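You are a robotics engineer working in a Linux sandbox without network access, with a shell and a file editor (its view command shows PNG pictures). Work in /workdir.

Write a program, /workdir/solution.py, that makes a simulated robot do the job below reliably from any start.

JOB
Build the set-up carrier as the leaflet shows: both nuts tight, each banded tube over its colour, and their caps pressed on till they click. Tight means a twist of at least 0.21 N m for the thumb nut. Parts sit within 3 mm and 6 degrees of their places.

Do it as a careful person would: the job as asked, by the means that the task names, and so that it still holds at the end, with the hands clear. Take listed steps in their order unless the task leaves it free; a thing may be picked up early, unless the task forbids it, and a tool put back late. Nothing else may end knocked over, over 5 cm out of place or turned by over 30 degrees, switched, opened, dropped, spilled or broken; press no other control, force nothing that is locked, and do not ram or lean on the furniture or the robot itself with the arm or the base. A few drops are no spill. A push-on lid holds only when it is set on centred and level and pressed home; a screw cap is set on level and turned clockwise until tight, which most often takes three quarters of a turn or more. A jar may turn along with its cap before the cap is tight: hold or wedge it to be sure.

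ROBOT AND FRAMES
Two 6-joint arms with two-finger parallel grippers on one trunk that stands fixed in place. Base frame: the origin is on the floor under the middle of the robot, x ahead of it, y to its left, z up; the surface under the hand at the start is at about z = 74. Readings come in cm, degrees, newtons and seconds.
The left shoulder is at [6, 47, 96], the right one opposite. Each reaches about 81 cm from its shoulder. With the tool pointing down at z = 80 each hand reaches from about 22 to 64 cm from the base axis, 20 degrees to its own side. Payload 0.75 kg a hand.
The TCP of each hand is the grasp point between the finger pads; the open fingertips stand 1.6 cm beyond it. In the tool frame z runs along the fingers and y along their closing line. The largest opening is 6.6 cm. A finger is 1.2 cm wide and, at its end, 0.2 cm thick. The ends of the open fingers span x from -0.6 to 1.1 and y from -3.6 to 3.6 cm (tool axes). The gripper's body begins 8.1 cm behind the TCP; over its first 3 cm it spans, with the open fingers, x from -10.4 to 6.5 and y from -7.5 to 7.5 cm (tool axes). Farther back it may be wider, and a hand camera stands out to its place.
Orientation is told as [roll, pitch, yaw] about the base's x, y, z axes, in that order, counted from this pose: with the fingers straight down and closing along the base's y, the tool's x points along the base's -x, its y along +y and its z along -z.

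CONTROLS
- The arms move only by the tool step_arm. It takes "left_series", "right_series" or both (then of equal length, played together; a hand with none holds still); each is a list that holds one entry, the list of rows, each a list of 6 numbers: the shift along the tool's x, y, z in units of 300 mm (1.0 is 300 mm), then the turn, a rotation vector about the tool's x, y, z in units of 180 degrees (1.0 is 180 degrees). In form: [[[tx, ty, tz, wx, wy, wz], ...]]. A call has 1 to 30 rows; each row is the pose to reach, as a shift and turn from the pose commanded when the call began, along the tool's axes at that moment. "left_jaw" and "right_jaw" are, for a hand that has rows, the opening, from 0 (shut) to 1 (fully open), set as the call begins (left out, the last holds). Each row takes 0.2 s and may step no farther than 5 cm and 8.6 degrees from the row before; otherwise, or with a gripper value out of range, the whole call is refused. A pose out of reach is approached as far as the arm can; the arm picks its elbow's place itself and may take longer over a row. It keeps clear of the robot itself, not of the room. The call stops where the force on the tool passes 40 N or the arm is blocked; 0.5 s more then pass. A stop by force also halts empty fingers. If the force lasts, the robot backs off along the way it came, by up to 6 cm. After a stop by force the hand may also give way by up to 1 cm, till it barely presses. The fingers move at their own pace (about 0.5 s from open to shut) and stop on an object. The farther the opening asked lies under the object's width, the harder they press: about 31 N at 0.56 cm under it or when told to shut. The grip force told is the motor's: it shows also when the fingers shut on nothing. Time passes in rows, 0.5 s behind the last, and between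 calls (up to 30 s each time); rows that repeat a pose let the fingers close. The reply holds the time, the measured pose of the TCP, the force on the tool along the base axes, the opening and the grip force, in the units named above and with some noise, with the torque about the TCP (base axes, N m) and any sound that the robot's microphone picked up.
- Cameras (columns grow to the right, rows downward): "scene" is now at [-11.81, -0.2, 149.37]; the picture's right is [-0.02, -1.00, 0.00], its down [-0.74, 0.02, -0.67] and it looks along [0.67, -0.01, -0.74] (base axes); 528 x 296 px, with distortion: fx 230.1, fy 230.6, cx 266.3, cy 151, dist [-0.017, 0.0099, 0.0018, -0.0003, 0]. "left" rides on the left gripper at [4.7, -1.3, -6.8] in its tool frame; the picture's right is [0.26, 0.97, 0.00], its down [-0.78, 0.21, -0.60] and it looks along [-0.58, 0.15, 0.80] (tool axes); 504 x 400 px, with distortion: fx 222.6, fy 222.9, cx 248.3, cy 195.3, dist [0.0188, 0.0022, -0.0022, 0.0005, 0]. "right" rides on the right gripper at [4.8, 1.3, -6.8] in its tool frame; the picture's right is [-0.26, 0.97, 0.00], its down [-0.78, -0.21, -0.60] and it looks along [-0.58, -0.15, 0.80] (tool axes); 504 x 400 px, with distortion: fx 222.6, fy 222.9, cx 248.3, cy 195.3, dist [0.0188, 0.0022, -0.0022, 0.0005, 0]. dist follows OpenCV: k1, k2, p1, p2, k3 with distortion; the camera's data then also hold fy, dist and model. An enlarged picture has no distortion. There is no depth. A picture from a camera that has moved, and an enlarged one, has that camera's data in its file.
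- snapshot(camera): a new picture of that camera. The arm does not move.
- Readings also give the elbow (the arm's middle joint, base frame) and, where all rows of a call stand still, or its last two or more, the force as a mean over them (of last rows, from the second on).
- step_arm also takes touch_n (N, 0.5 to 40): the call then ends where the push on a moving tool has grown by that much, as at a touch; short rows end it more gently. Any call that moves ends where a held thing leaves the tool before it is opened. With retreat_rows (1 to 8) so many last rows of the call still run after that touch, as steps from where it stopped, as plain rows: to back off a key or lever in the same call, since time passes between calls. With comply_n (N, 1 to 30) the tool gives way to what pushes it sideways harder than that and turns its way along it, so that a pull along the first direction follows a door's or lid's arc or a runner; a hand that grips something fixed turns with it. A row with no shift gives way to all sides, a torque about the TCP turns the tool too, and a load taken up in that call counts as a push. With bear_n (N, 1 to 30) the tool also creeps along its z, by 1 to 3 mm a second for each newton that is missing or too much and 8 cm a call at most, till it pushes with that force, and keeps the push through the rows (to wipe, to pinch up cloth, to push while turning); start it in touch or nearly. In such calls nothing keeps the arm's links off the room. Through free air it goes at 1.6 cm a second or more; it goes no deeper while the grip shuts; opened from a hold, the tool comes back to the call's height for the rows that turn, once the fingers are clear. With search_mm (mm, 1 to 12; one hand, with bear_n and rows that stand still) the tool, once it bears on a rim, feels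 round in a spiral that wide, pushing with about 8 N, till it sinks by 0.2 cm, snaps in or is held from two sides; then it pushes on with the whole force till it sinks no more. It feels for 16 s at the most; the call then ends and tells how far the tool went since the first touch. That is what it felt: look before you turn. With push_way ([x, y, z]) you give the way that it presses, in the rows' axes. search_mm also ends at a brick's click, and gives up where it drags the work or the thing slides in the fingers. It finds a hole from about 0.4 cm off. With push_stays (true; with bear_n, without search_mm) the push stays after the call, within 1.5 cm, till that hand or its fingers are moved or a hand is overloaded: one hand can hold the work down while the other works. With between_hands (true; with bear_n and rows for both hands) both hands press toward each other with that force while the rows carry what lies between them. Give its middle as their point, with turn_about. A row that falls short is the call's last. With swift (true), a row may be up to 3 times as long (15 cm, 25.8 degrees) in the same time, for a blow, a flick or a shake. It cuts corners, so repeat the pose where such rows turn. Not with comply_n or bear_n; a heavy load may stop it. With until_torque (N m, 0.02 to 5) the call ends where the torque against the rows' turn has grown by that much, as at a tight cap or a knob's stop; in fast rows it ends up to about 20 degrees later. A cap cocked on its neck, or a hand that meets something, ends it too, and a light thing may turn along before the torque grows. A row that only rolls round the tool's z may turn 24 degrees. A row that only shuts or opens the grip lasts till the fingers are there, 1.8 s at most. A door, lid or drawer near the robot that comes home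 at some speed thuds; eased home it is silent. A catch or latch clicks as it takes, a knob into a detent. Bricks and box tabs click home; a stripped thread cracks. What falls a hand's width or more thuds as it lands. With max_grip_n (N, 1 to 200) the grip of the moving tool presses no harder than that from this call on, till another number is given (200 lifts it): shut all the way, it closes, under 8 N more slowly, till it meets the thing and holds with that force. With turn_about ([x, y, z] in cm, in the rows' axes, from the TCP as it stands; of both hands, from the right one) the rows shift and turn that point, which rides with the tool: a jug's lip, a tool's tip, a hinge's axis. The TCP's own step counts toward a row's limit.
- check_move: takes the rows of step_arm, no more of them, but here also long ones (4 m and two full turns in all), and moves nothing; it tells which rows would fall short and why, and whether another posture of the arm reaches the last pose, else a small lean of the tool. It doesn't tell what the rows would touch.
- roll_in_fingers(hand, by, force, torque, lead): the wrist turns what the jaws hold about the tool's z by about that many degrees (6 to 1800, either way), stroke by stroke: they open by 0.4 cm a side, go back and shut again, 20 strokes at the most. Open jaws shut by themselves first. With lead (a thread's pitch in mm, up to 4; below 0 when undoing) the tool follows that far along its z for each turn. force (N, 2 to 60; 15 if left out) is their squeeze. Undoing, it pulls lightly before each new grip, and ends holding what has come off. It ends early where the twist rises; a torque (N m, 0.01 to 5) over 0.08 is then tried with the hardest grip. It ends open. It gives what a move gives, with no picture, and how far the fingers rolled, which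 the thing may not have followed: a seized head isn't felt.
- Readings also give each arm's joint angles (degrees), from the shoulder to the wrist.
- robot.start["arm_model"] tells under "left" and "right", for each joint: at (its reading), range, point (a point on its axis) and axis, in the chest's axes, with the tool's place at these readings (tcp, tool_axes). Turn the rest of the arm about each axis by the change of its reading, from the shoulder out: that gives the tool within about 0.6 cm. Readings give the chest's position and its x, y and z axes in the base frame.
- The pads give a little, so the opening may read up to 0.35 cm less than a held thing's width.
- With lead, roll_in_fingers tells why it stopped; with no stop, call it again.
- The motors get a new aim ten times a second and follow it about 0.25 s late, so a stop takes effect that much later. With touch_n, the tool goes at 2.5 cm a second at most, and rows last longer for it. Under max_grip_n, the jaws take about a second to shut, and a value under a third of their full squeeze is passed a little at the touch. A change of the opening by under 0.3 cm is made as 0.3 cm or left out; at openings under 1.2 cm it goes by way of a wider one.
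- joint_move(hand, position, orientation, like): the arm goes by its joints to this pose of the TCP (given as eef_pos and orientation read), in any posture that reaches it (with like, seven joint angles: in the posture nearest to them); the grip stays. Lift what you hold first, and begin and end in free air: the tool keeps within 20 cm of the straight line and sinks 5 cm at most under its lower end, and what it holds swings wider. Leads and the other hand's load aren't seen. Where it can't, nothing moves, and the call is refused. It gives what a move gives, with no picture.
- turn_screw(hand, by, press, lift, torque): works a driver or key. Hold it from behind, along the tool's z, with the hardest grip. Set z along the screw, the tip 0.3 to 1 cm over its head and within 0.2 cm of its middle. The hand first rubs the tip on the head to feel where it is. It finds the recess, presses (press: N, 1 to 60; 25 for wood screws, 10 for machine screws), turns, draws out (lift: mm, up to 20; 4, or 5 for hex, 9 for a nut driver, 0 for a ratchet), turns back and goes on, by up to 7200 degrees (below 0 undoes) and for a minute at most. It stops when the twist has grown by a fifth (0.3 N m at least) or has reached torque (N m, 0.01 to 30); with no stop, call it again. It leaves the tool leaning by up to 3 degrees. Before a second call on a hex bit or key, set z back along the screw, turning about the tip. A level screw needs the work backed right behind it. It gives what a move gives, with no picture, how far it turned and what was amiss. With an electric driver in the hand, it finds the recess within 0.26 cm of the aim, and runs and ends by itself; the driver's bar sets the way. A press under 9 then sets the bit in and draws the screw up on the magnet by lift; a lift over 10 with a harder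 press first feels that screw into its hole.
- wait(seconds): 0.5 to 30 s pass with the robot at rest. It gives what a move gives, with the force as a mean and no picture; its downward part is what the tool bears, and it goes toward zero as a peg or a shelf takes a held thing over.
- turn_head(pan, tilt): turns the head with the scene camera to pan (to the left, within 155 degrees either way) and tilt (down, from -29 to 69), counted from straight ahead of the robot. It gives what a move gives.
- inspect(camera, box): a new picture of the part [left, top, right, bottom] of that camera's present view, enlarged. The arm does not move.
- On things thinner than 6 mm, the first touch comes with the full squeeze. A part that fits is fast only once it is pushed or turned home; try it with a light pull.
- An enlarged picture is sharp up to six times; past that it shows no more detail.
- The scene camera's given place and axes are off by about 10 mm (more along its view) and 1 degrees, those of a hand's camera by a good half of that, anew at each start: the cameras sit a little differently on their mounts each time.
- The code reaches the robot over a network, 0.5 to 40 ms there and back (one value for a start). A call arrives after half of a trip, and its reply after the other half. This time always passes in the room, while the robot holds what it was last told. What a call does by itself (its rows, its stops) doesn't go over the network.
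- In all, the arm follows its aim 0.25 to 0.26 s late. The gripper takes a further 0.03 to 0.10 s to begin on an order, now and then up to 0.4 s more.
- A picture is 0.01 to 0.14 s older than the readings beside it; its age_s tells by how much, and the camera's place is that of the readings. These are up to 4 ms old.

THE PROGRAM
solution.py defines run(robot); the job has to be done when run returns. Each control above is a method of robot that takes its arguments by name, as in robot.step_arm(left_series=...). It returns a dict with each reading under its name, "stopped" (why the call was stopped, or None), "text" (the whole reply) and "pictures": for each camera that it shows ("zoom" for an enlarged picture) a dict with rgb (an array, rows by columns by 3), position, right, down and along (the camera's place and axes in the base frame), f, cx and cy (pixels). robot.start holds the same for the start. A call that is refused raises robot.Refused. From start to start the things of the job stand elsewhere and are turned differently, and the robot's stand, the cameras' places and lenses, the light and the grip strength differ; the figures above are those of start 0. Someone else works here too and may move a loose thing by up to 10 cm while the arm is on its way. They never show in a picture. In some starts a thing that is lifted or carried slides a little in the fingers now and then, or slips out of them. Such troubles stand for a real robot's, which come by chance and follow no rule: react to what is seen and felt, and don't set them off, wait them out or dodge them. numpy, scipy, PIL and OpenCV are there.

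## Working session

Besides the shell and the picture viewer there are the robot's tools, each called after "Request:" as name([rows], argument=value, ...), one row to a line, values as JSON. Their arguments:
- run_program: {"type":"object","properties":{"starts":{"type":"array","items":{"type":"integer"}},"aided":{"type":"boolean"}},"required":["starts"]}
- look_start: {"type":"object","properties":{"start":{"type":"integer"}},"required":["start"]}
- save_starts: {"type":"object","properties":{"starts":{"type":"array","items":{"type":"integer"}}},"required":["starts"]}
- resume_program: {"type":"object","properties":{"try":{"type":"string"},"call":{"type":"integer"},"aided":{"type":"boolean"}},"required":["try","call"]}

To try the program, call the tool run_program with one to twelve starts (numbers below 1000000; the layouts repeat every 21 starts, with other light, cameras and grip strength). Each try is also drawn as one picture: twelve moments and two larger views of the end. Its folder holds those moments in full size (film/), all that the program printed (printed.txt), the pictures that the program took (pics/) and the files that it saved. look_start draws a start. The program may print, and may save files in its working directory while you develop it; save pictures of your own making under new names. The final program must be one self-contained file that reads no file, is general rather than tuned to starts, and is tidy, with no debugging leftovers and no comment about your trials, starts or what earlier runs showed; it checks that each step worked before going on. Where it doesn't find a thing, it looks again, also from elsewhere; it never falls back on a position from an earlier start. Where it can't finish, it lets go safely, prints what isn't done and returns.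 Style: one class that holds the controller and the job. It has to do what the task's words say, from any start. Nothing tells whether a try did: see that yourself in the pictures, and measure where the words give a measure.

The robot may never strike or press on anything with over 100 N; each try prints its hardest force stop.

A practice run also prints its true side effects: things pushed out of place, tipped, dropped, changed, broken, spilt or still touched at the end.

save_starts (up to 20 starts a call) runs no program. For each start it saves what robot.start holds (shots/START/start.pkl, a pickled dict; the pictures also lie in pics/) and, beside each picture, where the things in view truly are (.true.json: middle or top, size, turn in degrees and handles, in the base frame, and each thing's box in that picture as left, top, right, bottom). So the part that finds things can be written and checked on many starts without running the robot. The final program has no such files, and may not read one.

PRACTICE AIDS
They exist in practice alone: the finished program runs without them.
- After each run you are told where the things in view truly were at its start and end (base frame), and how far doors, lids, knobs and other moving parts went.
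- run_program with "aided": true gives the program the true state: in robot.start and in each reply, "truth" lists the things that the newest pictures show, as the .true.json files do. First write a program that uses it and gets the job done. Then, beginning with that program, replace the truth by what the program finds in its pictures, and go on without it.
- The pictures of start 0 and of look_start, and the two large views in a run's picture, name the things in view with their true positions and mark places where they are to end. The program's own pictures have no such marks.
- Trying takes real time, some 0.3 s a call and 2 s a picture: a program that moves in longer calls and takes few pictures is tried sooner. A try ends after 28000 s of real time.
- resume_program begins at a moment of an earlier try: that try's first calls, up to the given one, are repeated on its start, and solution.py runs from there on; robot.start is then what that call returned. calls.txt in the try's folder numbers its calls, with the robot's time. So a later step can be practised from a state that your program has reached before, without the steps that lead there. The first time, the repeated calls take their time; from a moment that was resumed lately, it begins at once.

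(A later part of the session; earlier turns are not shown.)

```bash
cd /workdir; cat src/b_core.py
```

```text
class CarrierBuilder:
    """The controller for both arms and the job."""

    def __init__(self, robot):
        self.robot = robot
        self.failures = (RuntimeError, ValueError, robot.Refused)
        self.reading = robot.start
        self.clicked = False
        self.random = np.random.RandomState(0)
        self.origin = frame((52, 0, BOARD_HEIGHT))  # The working frame in the base frame.
        self.board = np.eye(4)  # The kit board in the working frame.
        self.head_fix = np.eye(4)
        self.balance = {}
        self.shunned = []  # Poses of the tool at which taking a part has failed.
        self.doubts = []
        self.plate = Bag(kind="plate", pose=frame(PLATE_REST), place="rest")
        self.tubes = [Bag(kind="tube", pose=frame((x, y, 0)), place="holder") for x, y in HOLDERS]
        self.parts = [self.plate] + self.tubes
        self.left, self.right = self.arms = [self.make_arm("left", 1), self.make_arm("right", -1)]

    # ---- Readings and calibration

    def make_arm(self, name, sign):
        """An arm's state holds its joint offsets, its camera's mounting error and the board's shift."""
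        start = self.robot.start
        model, chest = start["arm_model"][name], frame(start["chest position"], np.array(start["chest axes"]).T)
        axes = squared(chest[:3, :3] @ np.array(model["tool_axes"]).T)
        spread = np.r_[np.array([1.5, 0.8, 0.8, 3, 1.5, 2]) * DEG, [0.6] * 3, [0.6 * DEG] * 3, 1.8, 1.5, 0.4]
        arm = Bag(name=name, sign=sign, zero=np.array(model["at"])[JOINTS] * DEG,
                  limits=np.array(model["range"])[JOINTS] * DEG, points=apply(chest, model["point"])[JOINTS],
                  axes=unit(np.array(model["axis"])[JOINTS] @ chest[:3, :3].T),
                  tool=frame(apply(chest, model["tcp"]), axes), state=np.zeros(15), cov=np.diag(spread ** 2),
                  mount=inverse(frame(start[name + "_eef_pos"], axes)) @ make_view(start["pictures"][name]).pose,
                  moves=0, held=None, grip=None, source=None, parked=False)
        self.read_arm(arm)
        arm.command, arm.seen_at = arm.q - lag(arm.q), arm.q
        return arm

    def read_arm(self, arm):
        def value(key):
            return np.array(self.reading[f"{arm.name}_{key}"])
        pose = frame(value("eef_pos"), Rotation.from_euler("xyz", value("orientation") * DEG).as_matrix() @ DOWN)
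        arm.q = polish(arm, pose, value("joint angles")[JOINTS] * DEG)
        arm.opening, arm.force, arm.torque = float(value("opening")), value("wrist_force"), value("wrist_torque")

    def call(self, control, **arguments):
        reply = getattr(self.robot, control)(**arguments)
        self.clicked |= any(sound in reply["text"].partition("heard")[2] for sound in ("snap", "click"))
        if "left_eef_pos" in reply:
            self.reading = reply
            for arm in self.arms:
                self.read_arm(arm)
                if arm.held:
                    arm.held.pose = self.tool(arm) @ arm.grip
        return reply

    def tool(self, arm, q=None, state=None):
        """Where the tool truly is at these readings."""
        state = arm.state if state is None else state
        return shifted(inverse(self.origin) @ chain(arm, (arm.q if q is None else q) + state[:6])[0], state[12:])

    def camera(self, arm, q, state):
        return self.tool(arm, q, state) @ nudged(arm.mount, state[6:12])

    def joints(self, arm, pose):
        """The readings at which the tool truly has this pose."""
        return angles(arm, self.origin @ shifted(pose, -arm.state[12:])) - arm.state[:6]

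    def shoulder(self, arm):
        return apply(inverse(self.origin), arm.points[1]) + arm.state[12:]

    def heading(self, arm, point):
        way = np.asarray(point) - self.shoulder(arm)
        return np.arctan2(way[1], way[0]) / DEG

    def stretch(self, arm, pose):
        return length(pose[:3, 3] - HAND * pose[:3, 2] - self.shoulder(arm))

    @staticmethod
    def learn(arm, effect, info, twist):
        """Kalman update from a fit that has moved a pose, which depends on the state, by a twist."""
        spread = effect @ arm.cov @ effect.T
        arm.state = arm.state + arm.cov @ effect.T @ np.linalg.solve(spread, twist)
        arm.cov = np.linalg.inv(np.linalg.inv(arm.cov) + effect.T @ info @ effect)

    def fit_camera(self, sights, guess, cov, tries=1):
        """Finds the pose of a camera, common to all the sights (view, edges from an eye)."""
        prior = np.linalg.inv(cov)

        def descend(pose, spans, edges):
            for span in spans:
                for view, _ in sights:
                    view.pose = pose
                matches = np.vstack([match_edges(view, rows, span, pose[:3, 3])
                                     for (view, _), rows in zip(sights, edges)])
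                matches[:, :6] *= -1
                fit = solve_edges(matches, prior, gap(guess, pose))
                pose = fit.pose = nudged(pose, fit.twist)
            miss = gap(pose, guess)
            fit.score = fit.found - 0.25 * fit.sought - 0.3 * miss @ prior @ miss
            return fit

        best = guess
        if tries > 1:
            coarse = [model(guess[:3, 3])[::3] * [1, 1, 1, 3, 3, 3, 1, 1] for _, model in sights]
            fits = [descend(nudged(guess, min(i, 1) * np.linalg.cholesky(cov) @ self.random.randn(6)),
                            (18, 12, 8, 5, 3), coarse) for i in range(tries)]
            top = max(fits, key=lambda f: f.score)
            for _ in range(min(tries, 30)):
                scatter = np.linalg.cholesky(np.linalg.inv(top.info / (4 * top.found + 1) + prior))
                fit = descend(nudged(top.pose, scatter @ self.random.randn(6)), (7, 5, 4, 3), coarse)
                top = max(top, fit, key=lambda f: f.score)
            best = top.pose
        return descend(best, (6, 4, 3, 2, 2), [model(best[:3, 3]) for _, model in sights])

    def body(self):
        """The robot's platform and the feet of the arms."""
        base = inverse(self.origin)
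        return [block(-30, 19, -65, 65, 0, 83.5, base)] + [block(-3, 15, y - 9, y + 9, 0, 99, base) for y in (47, -47)]

    def fixed_solids(self):
        solids = [block(*BOARD, TABLE - 5, 0, self.board), block(-3.6, 3.6, -17.5, 17.5, 0, BED)]
        solids += [block(x - 1.8, x + 1.8, y - 1.8, y + 1.8, 0, 2.2, self.board) for x, y in HOLDERS]
        solids += [block(-17.6, -9.4, y - 0.5, y + 0.5, 0, 1.4, self.board) for y in (12.4, -12.4)]
        for kind, places in (("pin", PINS), ("stud", STUDS)):
            solids += [s for y in places for s in part_solids(kind, frame((0, y, BED)))]
        return solids + self.body()

    def solids(self, *but):
        return self.fixed_solids() + [s for part in self.parts if not any(part is other for other in but)
                                      for s in part_solids(part.kind, part.pose)]

    def board_edges(self, eye):
        near = apply(inverse(self.board), eye)
        rows = [oblong(-21.42, 11.45, -34.94, 34.94, 0, near), oblong(-20.91, -19.3, -7.5, 7.5, 0.02)]
        rows += [oblong(x - 1.77, x + 1.77, y - 1.77, y + 1.77, 2.2, near) for x, y in HOLDERS]
        rows = moved(self.board, np.vstack(rows))
        return np.vstack([rows, part_edges("plate", self.plate.pose, eye)]) if self.plate.place == "rest" else rows

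    def carrier_edges(self, eye):
        rows = [line((3.57, -17.5, BED), (3.57, 17.5, BED)), line((-2.81, -16.5, BED), (-2.81, 16.5, BED))]
        for side in (1, -1):
            end = side * 17.47
            rows += [line((-3.5, end, BED), (3.5, end, BED), 1 if side * eye[1] < 17.5 else 0.2),
                     line((-3.5, side * 16.5, BED), (-2.9, side * 16.5, BED))]
            rows += [line((-3.63, y + side * 2.02, 0.6), (-3.63, y + side * 2.02, 1.5)) for y in PINS]
        if self.plate.place == "set":
            rows += [oblong(*PLATE_SIZE[:4], PLATE_SEAT + z) + PLATE_PLAY * np.eye(8)[7] for z in (0, 0.6)]
        else:
            rows += [part_edges("pin", frame((0, y, BED)), eye) for y in PINS]
        rows += [part_edges("stud", frame((0, y, BED)), eye) for y in STUDS]
        return np.vstack(rows + [part_edges("cup", p.pose, eye) for p in self.parts if (p.kind, p.place) == ("cup", "set")])

    def landmarks(self, view, eye, board=True):
        """The edges of the carrier, and of the kit board, that can be seen from an eye."""
        rows = np.vstack([self.carrier_edges(eye), self.board_edges(eye)]) if board else self.carrier_edges(eye)
        rows = rows[unit(rows[:, :3] - eye) @ view.pose[:3, 2] > 0.45]
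        return rows[~pierced(self.solids() + view.fingers, rows[:, :3], eye, inset=0.05)]

    def move_origin(self, by):
        back = inverse(by)
        self.origin, self.board, self.head_fix = self.origin @ by, back @ self.board, back @ self.head_fix
        for arm in self.arms:
            arm.state[12:] = back[:3, :3] @ arm.state[12:]
        for part in self.parts:
            if part.place == "held" or (np.abs(part.pose[:2, 3]) > (3.6, 17.5)).any():
                part.pose = back @ part.pose

    def follow_carrier(self, view, guess, cov, score):
        """Takes the working frame along if the picture beats a score with the carrier slid on the board."""
        slides = [np.r_[0, 0.3, 0, 0, 0, 0]]
        slides += [np.r_[1, 0, 0, 0, 0, -1 / y] * (0.02 + 0.2 * ramp(view.tool[1, 3] / y, -1, 1)) for y in STUDS]
        effect = np.stack([np.r_[s[:3] + np.cross(s[3:], guess[:3, 3]), s[3:]] for s in slides], 1)
        loose = effect @ effect.T + np.diag(np.repeat([0.02, 0.2 * DEG], 3) ** 2)
        rows = self.landmarks(view, guess[:3, 3], False)
        alone = max((self.fit_camera([(view, lambda eye: rows)], nudged(guess, effect @ (along, across, across)), loose)
                     for along, across in ((0, 0), (1, 1), (1, -1), (-1, 1), (-1, -1), (0, 2.5), (0, -2.5), (0, 4), (0, -4))),
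                    key=lambda f: f.score)
        self.slid = [gap(guess, alone.pose)[:3], alone.share, alone.sought]
        if alone.share < 0.55 or alone.sought < 80 or length(gap(alone.pose, guess)[:3]) < 0.14:
            return False
        by = nudged(np.eye(4), effect.T @ np.linalg.solve(loose, gap(guess, alone.pose)) @ slides)
        self.move_origin(by)
        view.fingers = finger_solids(inverse(by) @ view.tool, view.opening)
        both = self.fit_camera([(view, lambda eye: self.landmarks(view, eye))], inverse(by) @ guess, cov)
        self.slid.append(both.score - score)
        if both.score > score:
            return True
        self.move_origin(inverse(by))
        return False

    def set_balance(self, name, view):
        """White balance from the grey board."""
        x, y = np.mgrid[-18:11:1.0, -34:35:1.0].reshape(2, -1)
        points = np.c_[x, y, 0 * x]
        uv, inside = project(view, points)
        uv = uv[inside][~pierced(self.solids() + view.fingers, points[inside], view.pose[:3, 3])]
        if len(uv) > 150:
            grey = pixels(view.rgb, uv) + 1
            self.balance[name] = np.array([0.96, 1, 1.05]) / np.median(grey / grey[:, 1:2], axis=0)
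        view.balance = self.balance.get(name, np.ones(3))

    def snap(self, arm):
        view = make_view(self.call("snapshot", camera=arm.name)["pictures"][arm.name])
        view.q, view.opening = arm.q, arm.opening
        return view

    def look(self, arm, view=None, tries=1):
        """A hand camera's picture, placed by the kit's edges; it also refines the arm's calibration."""
        view = view or self.snap(arm)
        drift = 0.02 + 0.06 * min(np.abs(view.q - arm.seen_at).max() / (20 * DEG), 1)
        arm.cov[:6, :6] += np.diag((drift * DEG * np.array([0.5, 0.7, 0.7, 1, 1, 1])) ** 2)
        arm.seen_at = view.q
        guess = self.place_view(arm, view)
        effect = np.stack([gap(self.camera(arm, view.q, arm.state + 1e-4 * e), guess) / 1e-4 for e in np.eye(15)], 1)
        cov, sights = effect @ arm.cov @ effect.T, [(view, lambda eye: self.landmarks(view, eye))]
        fit = self.fit_camera(sights, guess, cov, tries)
        if tries == 1 and fit.share < 0.85 and fit.sought > 100:
            jolted = self.fit_camera(sights, guess, cov + effect @ JOLT @ effect.T, 8)
            better = fit.score + 8 + 0.03 * fit.sought
            if abs(view.tool[0, 3]) < 8 and self.follow_carrier(view, guess, cov, max(better, jolted.score + 3)):
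                guess = self.place_view(arm, view)
                fit = self.fit_camera(sights, guess, cov)
            elif jolted.share > 0.55 and jolted.score > better + 0.05 * fit.sought:
                fit, arm.cov = jolted, arm.cov + JOLT
                self.slid = ['JOLT']
        if fit.share > 0.35:
            self.learn(arm, effect, fit.info, gap(fit.pose, guess))
        view.fit = fit
        self.place_view(arm, view)
        self.set_balance(arm.name, view)
        return view

    def place_view(self, arm, view):
        view.pose, view.tool = self.camera(arm, view.q, arm.state), self.tool(arm, view.q)
        view.fingers = finger_solids(view.tool, view.opening)
        return view.pose

    def calibrate(self, arm):
        """Finds the camera's mounting from the fingers, then the joints' offsets from the kit."""
        views = []
        for x, y, z, swing, lean, jaw in ((-11, 7, 19, 20, 5, 6.6), (-7, 14, 18, -35, 12, 6.6), (-14, 16, 19, 45, 0, 3),
                                          (-16, 4, 16, 0, 25, 4.5), (-6, 6, 16, 10, 20, 6.6)):
            place = np.array([x, y * arm.sign, z], float)
            self.travel(arm, self.within_reach(arm, place, self.heading(arm, place) + swing * arm.sign, lean), jaw)
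            views.append(self.snap(arm))
        sights = [(view, lambda eye, view=view: finger_edges(view.opening)) for view in views]
        fit = self.fit_camera(sights, arm.mount, arm.cov[6:12, 6:12], 60)
        self.learn(arm, np.eye(15)[6:12], fit.info / 4, gap(fit.pose, arm.mount))
        state, cov = arm.state, arm.cov
        for first in range(len(views)):
            arm.state, arm.cov = state.copy(), cov.copy()
            shares = [self.look(arm, view, 20 if i else 200).fit.share
                      for i, view in enumerate(views[first:] + views[:first])]
            if fit.share > 0.5 and sorted(shares)[1] > 0.45:
                return
        raise RuntimeError(f"the {arm.name} hand's camera does not make out the kit")

    # ---- Moving

    def play(self, arm, commands, jaw=None, **options):
        """Sends commanded joint angles as rows; tells whether they all ran."""
        for first in range(0, len(commands), 30):
            back = inverse(chain(arm, arm.command)[0])
            rows = [gap(back @ chain(arm, c)[0], np.eye(4)) / np.repeat([30, np.pi], 3)
                    for c in commands[first:first + 30]]
            options[arm.name + "_series"] = [np.array(rows).tolist()]
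            if jaw is not None:
                options[arm.name + "_jaw"] = float(np.clip(jaw / 6.6, 0, 1))
            stopped = self.call("step_arm", **options)["stopped"]
            arm.command = commands[first:first + 30][-1]
            if stopped or np.abs(arm.q - lag(arm.q) - arm.command).max() > 12 * DEG:
                arm.command, arm.moves = arm.q - lag(arm.q), 0
                return False
        return True

    def follow(self, arm, waypoints, pace=3.0, jaw=None, rest=0, free=True, spin=6.0, **options):
        """Leads the joints through waypoints, commanding each ahead by its sag and friction."""
        arm.parked = False
        commands, q, way = [], arm.q, np.zeros(6)
        for goal in waypoints:
            stages = [chain(arm, q + (goal - q) * t)[0] for t in np.linspace(0, 1, 5)]
            steps = np.array([gap(b, a) for a, b in zip(stages, stages[1:])]).reshape(4, 2, 3)
            n = int(4 * (np.linalg.norm(steps, axis=2) / [pace, spin * DEG]).max()) + 1
            way = np.clip((goal - q) / (0.06 * DEG), -1, 1)
            commands += [stage - lag(stage, way) for stage in np.linspace(q, goal, n + 1)[1:]]
            q = goal
        first = gap(chain(arm, commands[0])[0], chain(arm, arm.command)[0])
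        n = int(max(length(first[:3]) / 4.5, length(first[3:]) / (7.5 * DEG))) + 1
        commands = [arm.command + (commands[0] - arm.command) * i / n for i in range(1, n)] + commands
        done = self.play(arm, commands + commands[-1:] * rest, jaw, **options)
        if done and free:
            arm.moves += 1
            arm.command = arm.command + max(0.35, 1 / arm.moves) * np.abs(way) * (arm.q - q)
        return done

    def glide(self, arm, pose, pace=1.5, **options):
        """Moves the tool along a straight line."""
        start = self.tool(arm)
        way = gap(pose, start)
        n = int(length(way[:3]) / (0.95 * pace)) + 1
        return self.follow(arm, [self.joints(arm, nudged(start, way * (i + 1) / n)) for i in range(n)], pace, **options)

    def settle(self, arm, pose, point=(0, 0, 1), across=0.1, along=0.15, angle=1.0, rounds=10):
        """Corrects until a point that rides with the tool is where the pose puts it."""
        for i in range(rounds + 1):
            now = self.tool(arm)
            miss, twist = apply(pose, point) - apply(now, point), gap(pose, now)[3:]
            slack = 1 + 0.1 * i
            if length(miss[:2]) < across * slack and abs(miss[2]) < along * slack and length(twist) < angle * DEG * slack:
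                return True
            if i == rounds:
                break
            if length(twist) > 0.8 * angle * DEG:
                goal = self.joints(arm, pose)
            else:
                jac = np.stack([apply(self.tool(arm, arm.q + 1e-4 * e), point) - apply(now, point)
                                for e in np.eye(6)[:3]], 1) / 1e-4
                goal = arm.q + np.r_[np.linalg.solve(jac.T @ jac + np.eye(3), jac.T @ miss), 0, 0, 0]
            self.follow(arm, [goal])
        return False

    def set_jaw(self, arm, opening, rows=4, **options):
        self.play(arm, [arm.command] * rows, opening, **options)

    def press(self, arm, point, force=31):
        """Bears straight down at a point of the tool, through the joints' give, up to a click or that force."""
        pose, jac = chain(arm, arm.q)
        give = -(jac[2] + np.cross(jac[3:].T, pose[:3, :3] @ point)[:, 2]) / STIFFNESS
        rest, start = arm.command, apply(pose, point)
        for push in range(4, force + 9, 4):
            if not self.play(arm, [rest + give * (push - 2)] + [rest + give * push] * 2):
                return
            stray = length((apply(chain(arm, arm.q)[0], point) - start)[:2])
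            if self.clicked or arm.force[2] > force or stray > 0.45:
                break
        self.play(arm, [rest + give * push * share for share in (0.75, 0.5, 0.25, 0)])

    @staticmethod
    def clearance(arm, poses, opening, solids, load=None):
        """The room that each ball of the hand, and of its load, has at each of the poses."""
        balls, poses = hand_balls(opening, arm.sign), np.asarray(poses)
        if load is not None:
            balls = np.vstack([balls, load])
        points = balls[:, :3] @ poses[:, :3, :3].transpose(0, 2, 1) + poses[:, None, :3, 3]
        leaflet = 17 + 0.25 * points[..., 2] - points[..., 0] + np.maximum(np.abs(points[..., 1]) - 26, 0)
        return np.minimum(distance(solids, points), np.minimum(leaflet, points[..., 2] - TABLE)) - balls[:, 3]

    @staticmethod
    def load(arm):
        if not arm.held:
            return None
        if arm.held.kind == "plate":
            points = [(x, y, 0) for x in (-2.8, 0, 2.8) for y in np.linspace(-17, 17, 24)]
        else:
            r, top = max(SHAPES[arm.held.kind].drums)[0], height(arm.held.kind)
            levels = np.linspace(-HOLDS[arm.held.kind].slide, top, int(top / 1.3) + 2)
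            points = np.vstack([ring(0, 0, z, r)[::4, :3] for z in levels])
        return np.c_[apply(arm.grip, points), np.zeros(len(points))]

    def reaches(self, arm, pose, spare=0.4):
        if not 16 < self.stretch(arm, pose) < REACH - spare:
            return False
        q = self.joints(arm, pose)
        return bool((q > arm.limits[:, 0] + 5 * DEG).all() and (q < arm.limits[:, 1] - 5 * DEG).all()
                    and q[4] > 15 * DEG and abs(q[3]) < 85 * DEG)

    def within_reach(self, arm, place, yaw, lean):
        return self.drawn_in(arm, frame(place, leaning(yaw, lean)))

    def drawn_in(self, arm, pose):
        """The pose, brought back towards the shoulder as far as the reach demands."""
        back = unit((self.shoulder(arm) - pose[:3, 3]) * [1, 1, 0])
        while self.stretch(arm, pose) > REACH:
            pose = shifted(pose, 0.25 * back)
        return pose

    def travel(self, arm, pose, jaw=None):
        """Goes to a pose over the lowest way that is clear, with the other arm out of the way."""
        self.park(self.left if arm is self.right else self.right)
        if not self.cross(arm, pose, jaw) and not self.cross(arm, pose, jaw, 3.5):
            raise RuntimeError(f"the {arm.name} arm's way is blocked")

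    def cross(self, arm, pose, jaw=None, room=1.2):
        start, solids, load = self.tool(arm), self.solids(arm.held), self.load(arm)
        opening = max(arm.opening, jaw or 0)
        need = min(1.8, self.clearance(arm, [start, pose], opening, solids, load).min() - 0.1)
        if length(start[:2, 3] - pose[:2, 3]) > 4:
            need = max(need, room)
        for level in np.arange(min(start[2, 3], pose[2, 3], 33), 34, 1.5):
            ends = [self.drawn_in(arm, shifted(p, Z * (level - p[2, 3]))) if level > p[2, 3] else p
                    for p in (start, pose)]
            a, b = (self.joints(arm, p) for p in ends)
            passed = [self.tool(arm, a + (b - a) * t) for t in np.linspace(0, 1, 30)]
            if self.clearance(arm, passed, opening, solids, load).min() > need:
                break
        legs = [[self.joints(arm, nudged(p, gap(to, p) * t)) for t in np.linspace(0, 1, int(abs(to - p)[2, 3] / 2) + 2)[1:]]
                if to is not p else [] for p, to in ((start, ends[0]), (ends[1], pose))]
        if not self.follow(arm, legs[0] + [b] + legs[1], jaw=jaw, rest=1):
            return False
        if length(gap(pose, self.tool(arm))[:3]) > 0.8:
            self.follow(arm, [self.joints(arm, pose)])
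        return True

    def park(self, arm):
        if not arm.parked:
            self.cross(arm, inverse(self.origin) @ frame((28, 50 * arm.sign, 100), DOWN))
            arm.parked = True

    # ---- The head camera

    def head_view(self, points=None):
        """The head camera's picture, enlarged round the given points."""
        if points is None:
            self.scene = make_view(self.call("snapshot", camera="scene")["pictures"]["scene"])
            return self.scene
        uv = project(self.scene, apply(inverse(self.head_fix), points))[0]
        half = np.maximum(np.ptp(uv, axis=0) / self.scene.size, 1 / 6).max() * self.scene.size / 2
        centre = np.clip((uv.min(0) + uv.max(0)) / 2, half, self.scene.size - half)
        box = np.clip(np.r_[centre - half, centre + half], 0, np.tile(self.scene.size, 2))
        view = make_view(self.call("inspect", camera="scene", box=[int(v) for v in box])["pictures"]["zoom"])
        view.given, view.pose = view.pose, self.head_fix @ view.pose
        return view

    def head_look(self, x0, x1, y0, y1, top=6):
        """An enlarged picture of an area with both hands clear, placed by the kit's edges."""
        for arm in self.arms:
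            self.park(arm)
        view = self.head_view(np.array([(x, y, z) for x in (x0, x1) for y in (y0, y1) for z in (TABLE, top)]))
        cov = np.diag(np.repeat([0.3, 0.15 * DEG], 3) ** 2)
        view.fit = self.fit_camera([(view, lambda eye: self.landmarks(view, eye))], view.pose, cov)
        view.pose = view.fit.pose
        self.set_balance("scene", view)
        return view

    def likely_places(self, rows, level):
        """Likely shifts and turns of edges that lie about a level, from the head's picture as seen from above."""
        x, y = np.mgrid[-47:48:0.5, -75:75:0.5]
        uv = project(self.scene, apply(inverse(self.head_fix), np.dstack([x, y, np.full_like(x, level)])))[0]
        above = cv2.remap(self.scene.layers, uv.astype(np.float32), None, cv2.INTER_LINEAR,
                          borderMode=cv2.BORDER_REPLICATE)
        slopes = [np.minimum(np.linalg.norm(np.gradient(above, axis=i), axis=2), 12) for i in (0, 1)]
        eye, guesses = apply(self.head_fix, self.scene.pose[:3, 3]), []
        for yaw in np.arange(-30, 31, 2) * DEG:
            seen = moved(frame(axes=turn(Z * yaw)), rows)
            flat = eye + (seen[:, :3] - eye) * ((level - eye[2]) / (seen[:, 2] - eye[2]))[:, None]
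            low, score = flat[:, :2].min(0) - 1, 0
            cells = np.rint(2 * (flat[:, :2] - low)).astype(int)
            for i in (0, 1):
                stencil = np.zeros(cells.max(0) + 3, np.float32)
                np.add.at(stencil, tuple(cells.T), np.abs(seen[:, 4 - i]))
                stencil = cv2.GaussianBlur(stencil, (0, 0), 1) - cv2.GaussianBlur(stencil, (0, 0), 4)
                score = score + cv2.matchTemplate(slopes[i], stencil, cv2.TM_CCORR)
            i, j = np.unravel_index(score.argmax(), score.shape)
            guesses.append((score.max(), frame((x[i, j] - low[0], y[i, j] - low[1], 0), turn(Z * yaw))))
        return [pose for _, pose in sorted(guesses, key=lambda g: -g[0])]

    def find_board(self):
        for arm in self.arms:
            start = chain(arm, arm.q)[0]
            over = shifted(start, Z * max(0, 101 - start[2, 3]))
            self.follow(arm, [angles(arm, over), angles(arm, frame((28, 50 * arm.sign, 100), DOWN))], jaw=6.6)
            arm.parked = True
        corners = np.array([(x, y, 0) for x in (-26, 16) for y in (-40, 40)])
        for pan, dip in ((0, 52), (0, 45), (20, 52), (-20, 52)):
            self.call("turn_head", pan=pan, tilt=dip)
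            self.call("wait", seconds=0.5)
            self.head_fix = inverse(self.origin)
            head = self.head_fix @ self.head_view().pose
            for guess in self.likely_places(self.landmarks(Bag(pose=head, fingers=[]), head[:3, 3]), BED)[:2]:
                self.head_fix = inverse(self.origin @ guess)
                view = self.head_view(corners)
                swing = np.eye(6)
                swing[:3, 3:] = np.cross(view.pose[:3, 3], np.eye(3))
                cov = swing @ np.diag(np.repeat([0.8, 1.2 * DEG], 3) ** 2) @ swing.T
                cov[:3, :3] += 2.5 ** 2 * np.outer(view.pose[:3, 2], view.pose[:3, 2])
                fit = self.fit_camera([(view, lambda eye: self.landmarks(view, eye))], view.pose, cov, 40)
                if fit.share > 0.5:
                    self.head_fix = fit.pose @ inverse(view.given)
                    board, eye = inverse(self.head_fix), view.given[:3, 3]
                    place = eye + (board[:3, 3] - eye) * (eye[2] - BOARD_HEIGHT) / (eye[2] - board[2, 3])
                    reach = np.sqrt(length(board[:3, 3] - eye) ** 2 - (eye[2] - BOARD_HEIGHT) ** 2)
                    place[:2] = (place[:2] + eye[:2] + unit(place[:2] - eye[:2]) * reach) / 2
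                    self.origin = frame(place, turn(Z * np.arctan2(-board[0, 1], board[1, 1])))
                    return
        raise RuntimeError("the kit board is not to be seen")
```

```bash
cd /workdir; cat src/c_parts.py
```

```text
    # ---- Finding and measuring parts

    def support(self, x, y):
        """The height at which a loose part would stand."""
        u, v, _ = np.moveaxis(apply(inverse(self.board), np.stack([x, y, 0 * x], -1)), -1, 0)
        floor = np.where((u > BOARD[0]) & (u < BOARD[1]) & (np.abs(v) < BOARD[3]), 0.0, TABLE)
        floor = np.where((np.abs(x) < 3.6) & (np.abs(y) < 17.5), BED, floor)
        over = apply(inverse(self.plate.pose), np.stack([x, y, floor], -1))
        on_plate = (np.abs(over[..., :2]) < (2.8, 17)).all(-1) & (self.plate.place != "held")
        return np.where(on_plate, self.plate.pose[2, 3] + 0.6, floor)

    def screens(self, view, kind, but=None):
        """What can hide a part of this kind without having its colour."""
        alike = ("cup", "nut") if kind in ("cup", "nut") else (kind,)
        return self.fixed_solids()[1:] + view.fingers + [
            s for p in self.parts if p is not but and p.kind not in alike for s in part_solids(p.kind, p.pose)]

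    @staticmethod
    def cover(view, points, solids, image):
        """For each row of points: the share of the visible ones that have the colour, and the share that is visible."""
        uv, seen = project(view, points)
        colour = pixels(image, uv) * seen
        likely = (colour.mean(1) > 0.15) | (len(points) == 1)
        seen[likely] &= ~pierced(solids, points[likely].reshape(-1, 3), view.pose[:3, 3],
                                 inset=-0.15).reshape(-1, points.shape[1])
        return likely * (colour * seen).sum(1) / (seen.sum(1) + 0.12 * (~seen).sum(1)), seen.mean(1)

    def spot(self, view, kind, area, but=None):
        """The most likely centre of a part of this kind in an area, apart from the known parts, or None."""
        image = tint(view, kind).copy()
        for part in self.parts:
            if part is not but and part.kind in ("cup", "nut", "cap") and (part.kind == "cap") == (kind == "cap"):
                image[silhouette(view, part.kind, part.pose, 0.3)] *= 0.35 if kind == "cup" else 0
        x, y = np.mgrid[area[0]:area[1]:0.4, area[2]:area[3]:0.4].reshape(2, -1)
        centres = np.c_[x, y, self.support(x, y) + height(kind) / 2]
        score = self.cover(view, centres[:, None] + filling(kind), self.screens(view, kind, but), image)[0]
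        best = (score > score.max() - 0.02) & (np.linalg.norm(centres - centres[score.argmax()], axis=1) < 2)
        return centres[best].mean(0) if score.max() > (0.6 if kind == "cup" else 0.4) else None

    def fit_part(self, part, views, start, guess, prior, spans=(10, 7, 5, 3, 2.5, 2.5), coarse=2):
        """Lays a part's edges on the pictures; the first, coarse rounds go by its outline and colour."""
        kind, centre = part.kind, frame(apply(inverse(part.pose), middle(part)))
        pose, guess = start @ centre, guess @ centre
        others, solids = [], self.solids(part)
        for view in views:
            sight = view.pose[:3, 3] + np.outer(np.linspace(0, 1, 60), pose[:3, 3] - view.pose[:3, 3])
            near = 18 if kind == "plate" else 2.5 + height(kind) / 2
            others.append([s for s in solids if ((sight > s.low - near) & (sight < s.high + near)).all(1).any()]
                          + view.fingers)
        for i, span in enumerate(spans):
            own, matches = part_solids(kind, pose @ inverse(centre)), []
            for view, solids in zip(views, others):
                eye, layers = view.pose[:3, 3], None
                rows = part_edges(kind, pose @ inverse(centre), eye)
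                rows = rows[~pierced(own[:2 if kind == "cup" else None] + solids, rows[:, :3], eye, inset=0.02)]
                if i < coarse and kind in ("cup", "nut", "cap"):
                    aside = 0.12 * unit(np.cross(rows[:, 3:6], rows[:, :3] - eye))
                    rows = rows[pierced(own, rows[:, :3] + aside, eye, True) != pierced(own, rows[:, :3] - aside, eye, True)]
                    layers = 60 * cv2.GaussianBlur(tint(view, kind), (0, 0), 1)
                matches.append(match_edges(view, rows, span, pose[:3, 3], layers))
            fit = solve_edges(np.vstack(matches), prior, gap(guess, pose))
            pose = nudged(pose, fit.twist)
        fit.pose = pose @ inverse(centre)
        fit.spread = np.sqrt(np.diag(np.linalg.inv(fit.info + prior)))
        fit.score = (fit.share + self.overlap(part, views, fit.pose)) / 2 if kind in ("cup", "nut", "cap") else fit.share
        return fit

    def overlap(self, part, views, pose):
        """How well a pose explains the part's colour round it, from 0 to 1."""
        both = either = 0.0
        for view in views:
            inner = silhouette(view, part.kind, pose)
            v, u = np.nonzero(silhouette(view, part.kind, pose, 0.7))
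            uv = np.c_[u, v][self.random.permutation(len(u))[:700]]
            rays = unit(np.c_[(uv - view.centre) / view.focal, np.ones(len(uv))])
            points = apply(view.pose, rays * (length(apply(pose, Z * height(part.kind) / 2) - view.pose[:3, 3]) - 1))
            alike = [s for p in self.parts if p is not part and p.kind != "plate" for s in part_solids(p.kind, p.pose)
                     if (p.kind == "cap") == (part.kind == "cap")]
            uv = uv[~pierced(alike + view.fingers, points, view.pose[:3, 3], True, -0.1)
                    & ~pierced(self.screens(view, part.kind, part), points, view.pose[:3, 3])]
            colour, shape = pixels(tint(view, part.kind), uv), pixels(inner, uv)
            both, either = both + (colour * shape).sum(), either + np.maximum(colour, shape).sum()
        return both / (either + 5)

    def fit_loose(self, part, views):
        """The pose of a loose part near its last place: standing flat if that fits, else lying any way."""
        kind, half = part.kind, height(part.kind) / 2
        shifts = np.mgrid[-1.8:1.9:0.3, -1.8:1.9:0.3, -1.2:1.3:0.3].reshape(3, -1).T
        points = (middle(part) + shifts)[:, None] + filling(kind)[::2] @ part.pose[:3, :3].T
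        score = np.mean([self.cover(view, points, self.screens(view, kind, part), tint(view, kind))[0]
                         for view in views], 0) - 0.03 * np.linalg.norm(shifts * (1, 1, 2), axis=1)
        centre = middle(part) + shifts[score > score.max() - 0.02].mean(0)

        def attempt(place, axis, prior):
            pose = frame(place - half * axis, upright(axis))
            return self.fit_part(part, views, pose, pose, prior, (14, 10, 7, 5, 3, 2.5, 2.5), 3)

        eye, flats, lying = views[-1].pose[:3, 3], [], firmness(np.eye(3), (2, 2, 0.6), 30)
        if kind == "tube":
            return max((attempt(centre, unit(sign * part.pose[:3, 2] + pitch * Z), lying)
                        for sign in (1, -1) for pitch in (0, 0.2, -0.2)), key=lambda f: f.score)
        floors = set(self.support(*(centre[:2, None] + np.array([[-2, -2, 2, 2], [-2, 2, -2, 2]]))))
        for floor in floors:
            place = eye + (centre - eye) * (floor + half - eye[2]) / (centre[2] - eye[2])
            fit = attempt(place, Z, firmness(np.eye(3), (2, 2, 0.003), 0.03))
            if self.support(*fit.pose[:2, 3]) == floor:
                flats.append(fit)
        flat = max(flats, key=lambda f: f.score, default=Bag(score=0.0))
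        if flat.score > (0.75 if floors == {0.0} else 0.92):
            return flat
        outward = [-X, X, -Y, Y][int(np.argmin(np.abs(centre[[0, 0, 1, 1]] - BOARD)))]
        axes = [turn(Z * swing * DEG) @ (Z * np.cos(lean * DEG) + outward * np.sin(lean * DEG))
                for lean, swings in ((15, (0,)), (35, (0, 90, 180, 270)), (60, (-40, 0, 40)),
                                     (90, range(0, 360, 45)), (180, (0,))) for swing in swings]
        fits = [attempt(centre, axis, lying) for axis in axes + [part.pose[:3, 2]]]
        best = max(fits, key=lambda f: f.score - 0.0003 * tilt(f.pose))
        return flat if flat.score > best.score - (0.08 if tilt(best.pose) < 7 else 0.03) else best

    def place_by(self, part, views):
        """Updates a loose part's pose from pictures; tells whether they show it."""
        fit = self.fit_loose(part, views)
        if fit.score > 0.5:
            part.pose, part.flat = fit.pose, tilt(fit.pose) < 0.2
        return fit.score > 0.5

    def confirm(self, tube, views):
        """Measures how a tube leans in its holder or cup; tells whether it is there."""
        seat = frame(tube.pose[:3, 3])
        foot = np.eye(6)
        foot[:3, 3:] = np.cross(np.eye(3), -Z * height("tube") / 2).T
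        fit = self.fit_part(tube, views, tube.pose, seat, foot.T @ firmness(np.eye(3), (0.1, 0.1, 0.02), 1.5) @ foot)
        self.fit = fit
        if fit.share > 0.4:
            tube.pose = frame(seat[:3, 3], upright(unit(apply(fit.pose, Z * height("tube")) - seat[:3, 3])))
        return fit.share > 0.4

    def forget(self, part):
        self.parts, part.place = [p for p in self.parts if p is not part], "lost"

    def loose(self, *kinds):
        return [part for part in self.parts if part.place == "loose" and part.kind in kinds]

    def discover(self, view, area, kind):
        """Adds the lacking parts of a kind that a picture shows in an area."""
        while sum(p.kind == kind for p in self.parts) < len(STUDS if kind == "nut" else PINS):
            centre = self.spot(view, kind, area)
            if centre is None:
                break
            part = Bag(kind=kind, pose=frame(centre - Z * height(kind) / 2), place="loose", flat=True)
            self.place_by(part, [view])
            self.parts.append(part)

    def track(self, view, reach=28):
        """Follows the loose parts within reach of a camera that are no longer where they were."""
        for part in self.loose("cup", "nut", "cap"):
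            was, kind = middle(part), part.kind
            if length(was - view.pose[:3, 3]) > reach:
                continue
            share, seen = self.cover(view, (was + filling(kind))[None], self.screens(view, kind), tint(view, kind))
            if seen[0] > 0.6 and share[0] < (0.45 if part.flat else 0.2):
                centre = self.spot(view, kind, np.repeat(was[:2], 2) + (-11, 11, -11, 11), part)
                if centre is None:
                    self.forget(part)
                else:
                    part.pose = frame(centre - Z * height(kind) / 2)
                    self.place_by(part, [view])

    def survey(self):
        """Brings the loose parts up to date with the head camera."""
        views = [(self.head_look(-26, 15, y0 - 2, y1 + 2), (-26, 15.5, y0, y1)) for y0, y1 in ((0, 39), (-39.5, 0.4))]
        for view, _ in views:
            self.track(view, np.inf)
        for kind in ("cup", "nut", "cap"):
            for view, area in views:
                self.discover(view, area, kind)

    def find_tube(self, tube):
        """Looks for a tube that has got away: upright in a free holder or cup, or lying about."""
        seats = np.array([apply(seat, Z * height("tube") / 2) for seat in self.free_seats()])
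        for y0, y1 in ((-40, 0), (0, 40)):
            view, finds = self.head_look(-28, 17, y0 - 6, y1 + 6, 13), []
            x, y = np.mgrid[-26:15.5:0.8, y0:y1:0.8].reshape(2, -1)
            lying = np.c_[x, y, self.support(x, y) + 1.25]
            for axis, centres in [(Z, seats)] + [(turn(Z * yaw * DEG) @ X, lying) for yaw in range(0, 360, 15)]:
                points = centres[:, None] + filling("tube") @ upright(axis).T
                score = self.cover(view, points, self.solids()[1:], tint(view, "tube"))[0]
                finds.append((score.max(), frame(centres[score.argmax()] - axis * height("tube") / 2, upright(axis))))
            for score, tube.pose in sorted(finds, key=lambda find: -find[0])[:3]:
                stands = tilt(tube.pose) < 30
                if score > 0.55 and (self.confirm if stands else self.place_by)(tube, [view]):
                    tube.place = "set" if stands else "loose"
                    self.parts.append(tube)
                    return
        raise RuntimeError("a tube is not to be found")

    def find_plate(self):
        """Looks for the plate when it is not where it was."""
        plate, flat = self.plate, frame(Z * PLATE_REST[2])
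        view = self.head_look(-28, 8, -30, 30, 8)
        self.head_view()
        starts = [place @ flat for place in self.likely_places(part_edges("plate", flat, view.pose[:3, 3]), 2.0)[:6]]
        starts += [plate.pose, self.board @ frame(PLATE_REST)] + [frame(Z * z) for z in (PLATE_SEAT, 5, 7.2)]
        fit = max((self.fit_part(plate, [view], start, start, firmness(np.eye(3), (1.5, 1.5, 0.4), 3), (18, 12, 8, 5, 3))
                   for start in starts), key=lambda f: f.found)
        self.fit = fit
        if fit.share < 0.4:
            raise RuntimeError("the keeper plate is not to be found")
        plate.pose, plate.place = fit.pose, "loose"
        self.parts.append(plate)

    def search(self, kind):
        """Looks for a loose part of a kind: with the head, then farther out with each hand's camera."""
        self.survey()
        for x, y, swing in ((6, 8, 0), (8, 28, 30), (-8, 36, 70), (-22, 30, -30), (-20, 6, -20)):
            for arm in self.arms[::-1 if kind == "cap" else 1]:
                if self.loose(kind):
                    return
                place = np.array([x - 4, y * arm.sign, 20.0])
                self.travel(arm, self.within_reach(arm, place, self.heading(arm, place) + swing * arm.sign, 5), 6.6)
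                self.discover(self.look(arm), np.repeat([x, y * arm.sign], 2) + (-14, 14, -16, 16), kind)

    def match_colours(self):
        """The tubes in the order of the pins, by their bands and the colours on the carrier."""
        view = self.head_look(-5, 9, -33, 13, 11)

        def colour(points):
            points = points[~pierced(self.solids(), points, view.pose[:3, 3])]
            rgb = np.median(pixels(view.rgb, project(view, points)[0]), axis=0) + 5 if len(points) else np.ones(3)
            return rgb / rgb.sum()

        label = np.vstack([line((-3.7, -1.7, z), (-3.7, 1.7, z), step=0.1)[:, :3] for z in (0.8, 1.05, 1.3)])
        band = np.vstack([ring(0, 0, z, 1.26)[:, :3] for z in (6.5, 7, 7.5)])
        labels = np.array([colour(label + Y * y) for y in PINS])
        bands = np.array([colour(apply(tube.pose, band)) for tube in self.tubes])
        self.colours = labels, bands
        return [self.tubes[i] for i in linear_sum_assignment(((labels[:, None] - bands) ** 2).sum(2))[1]]
```

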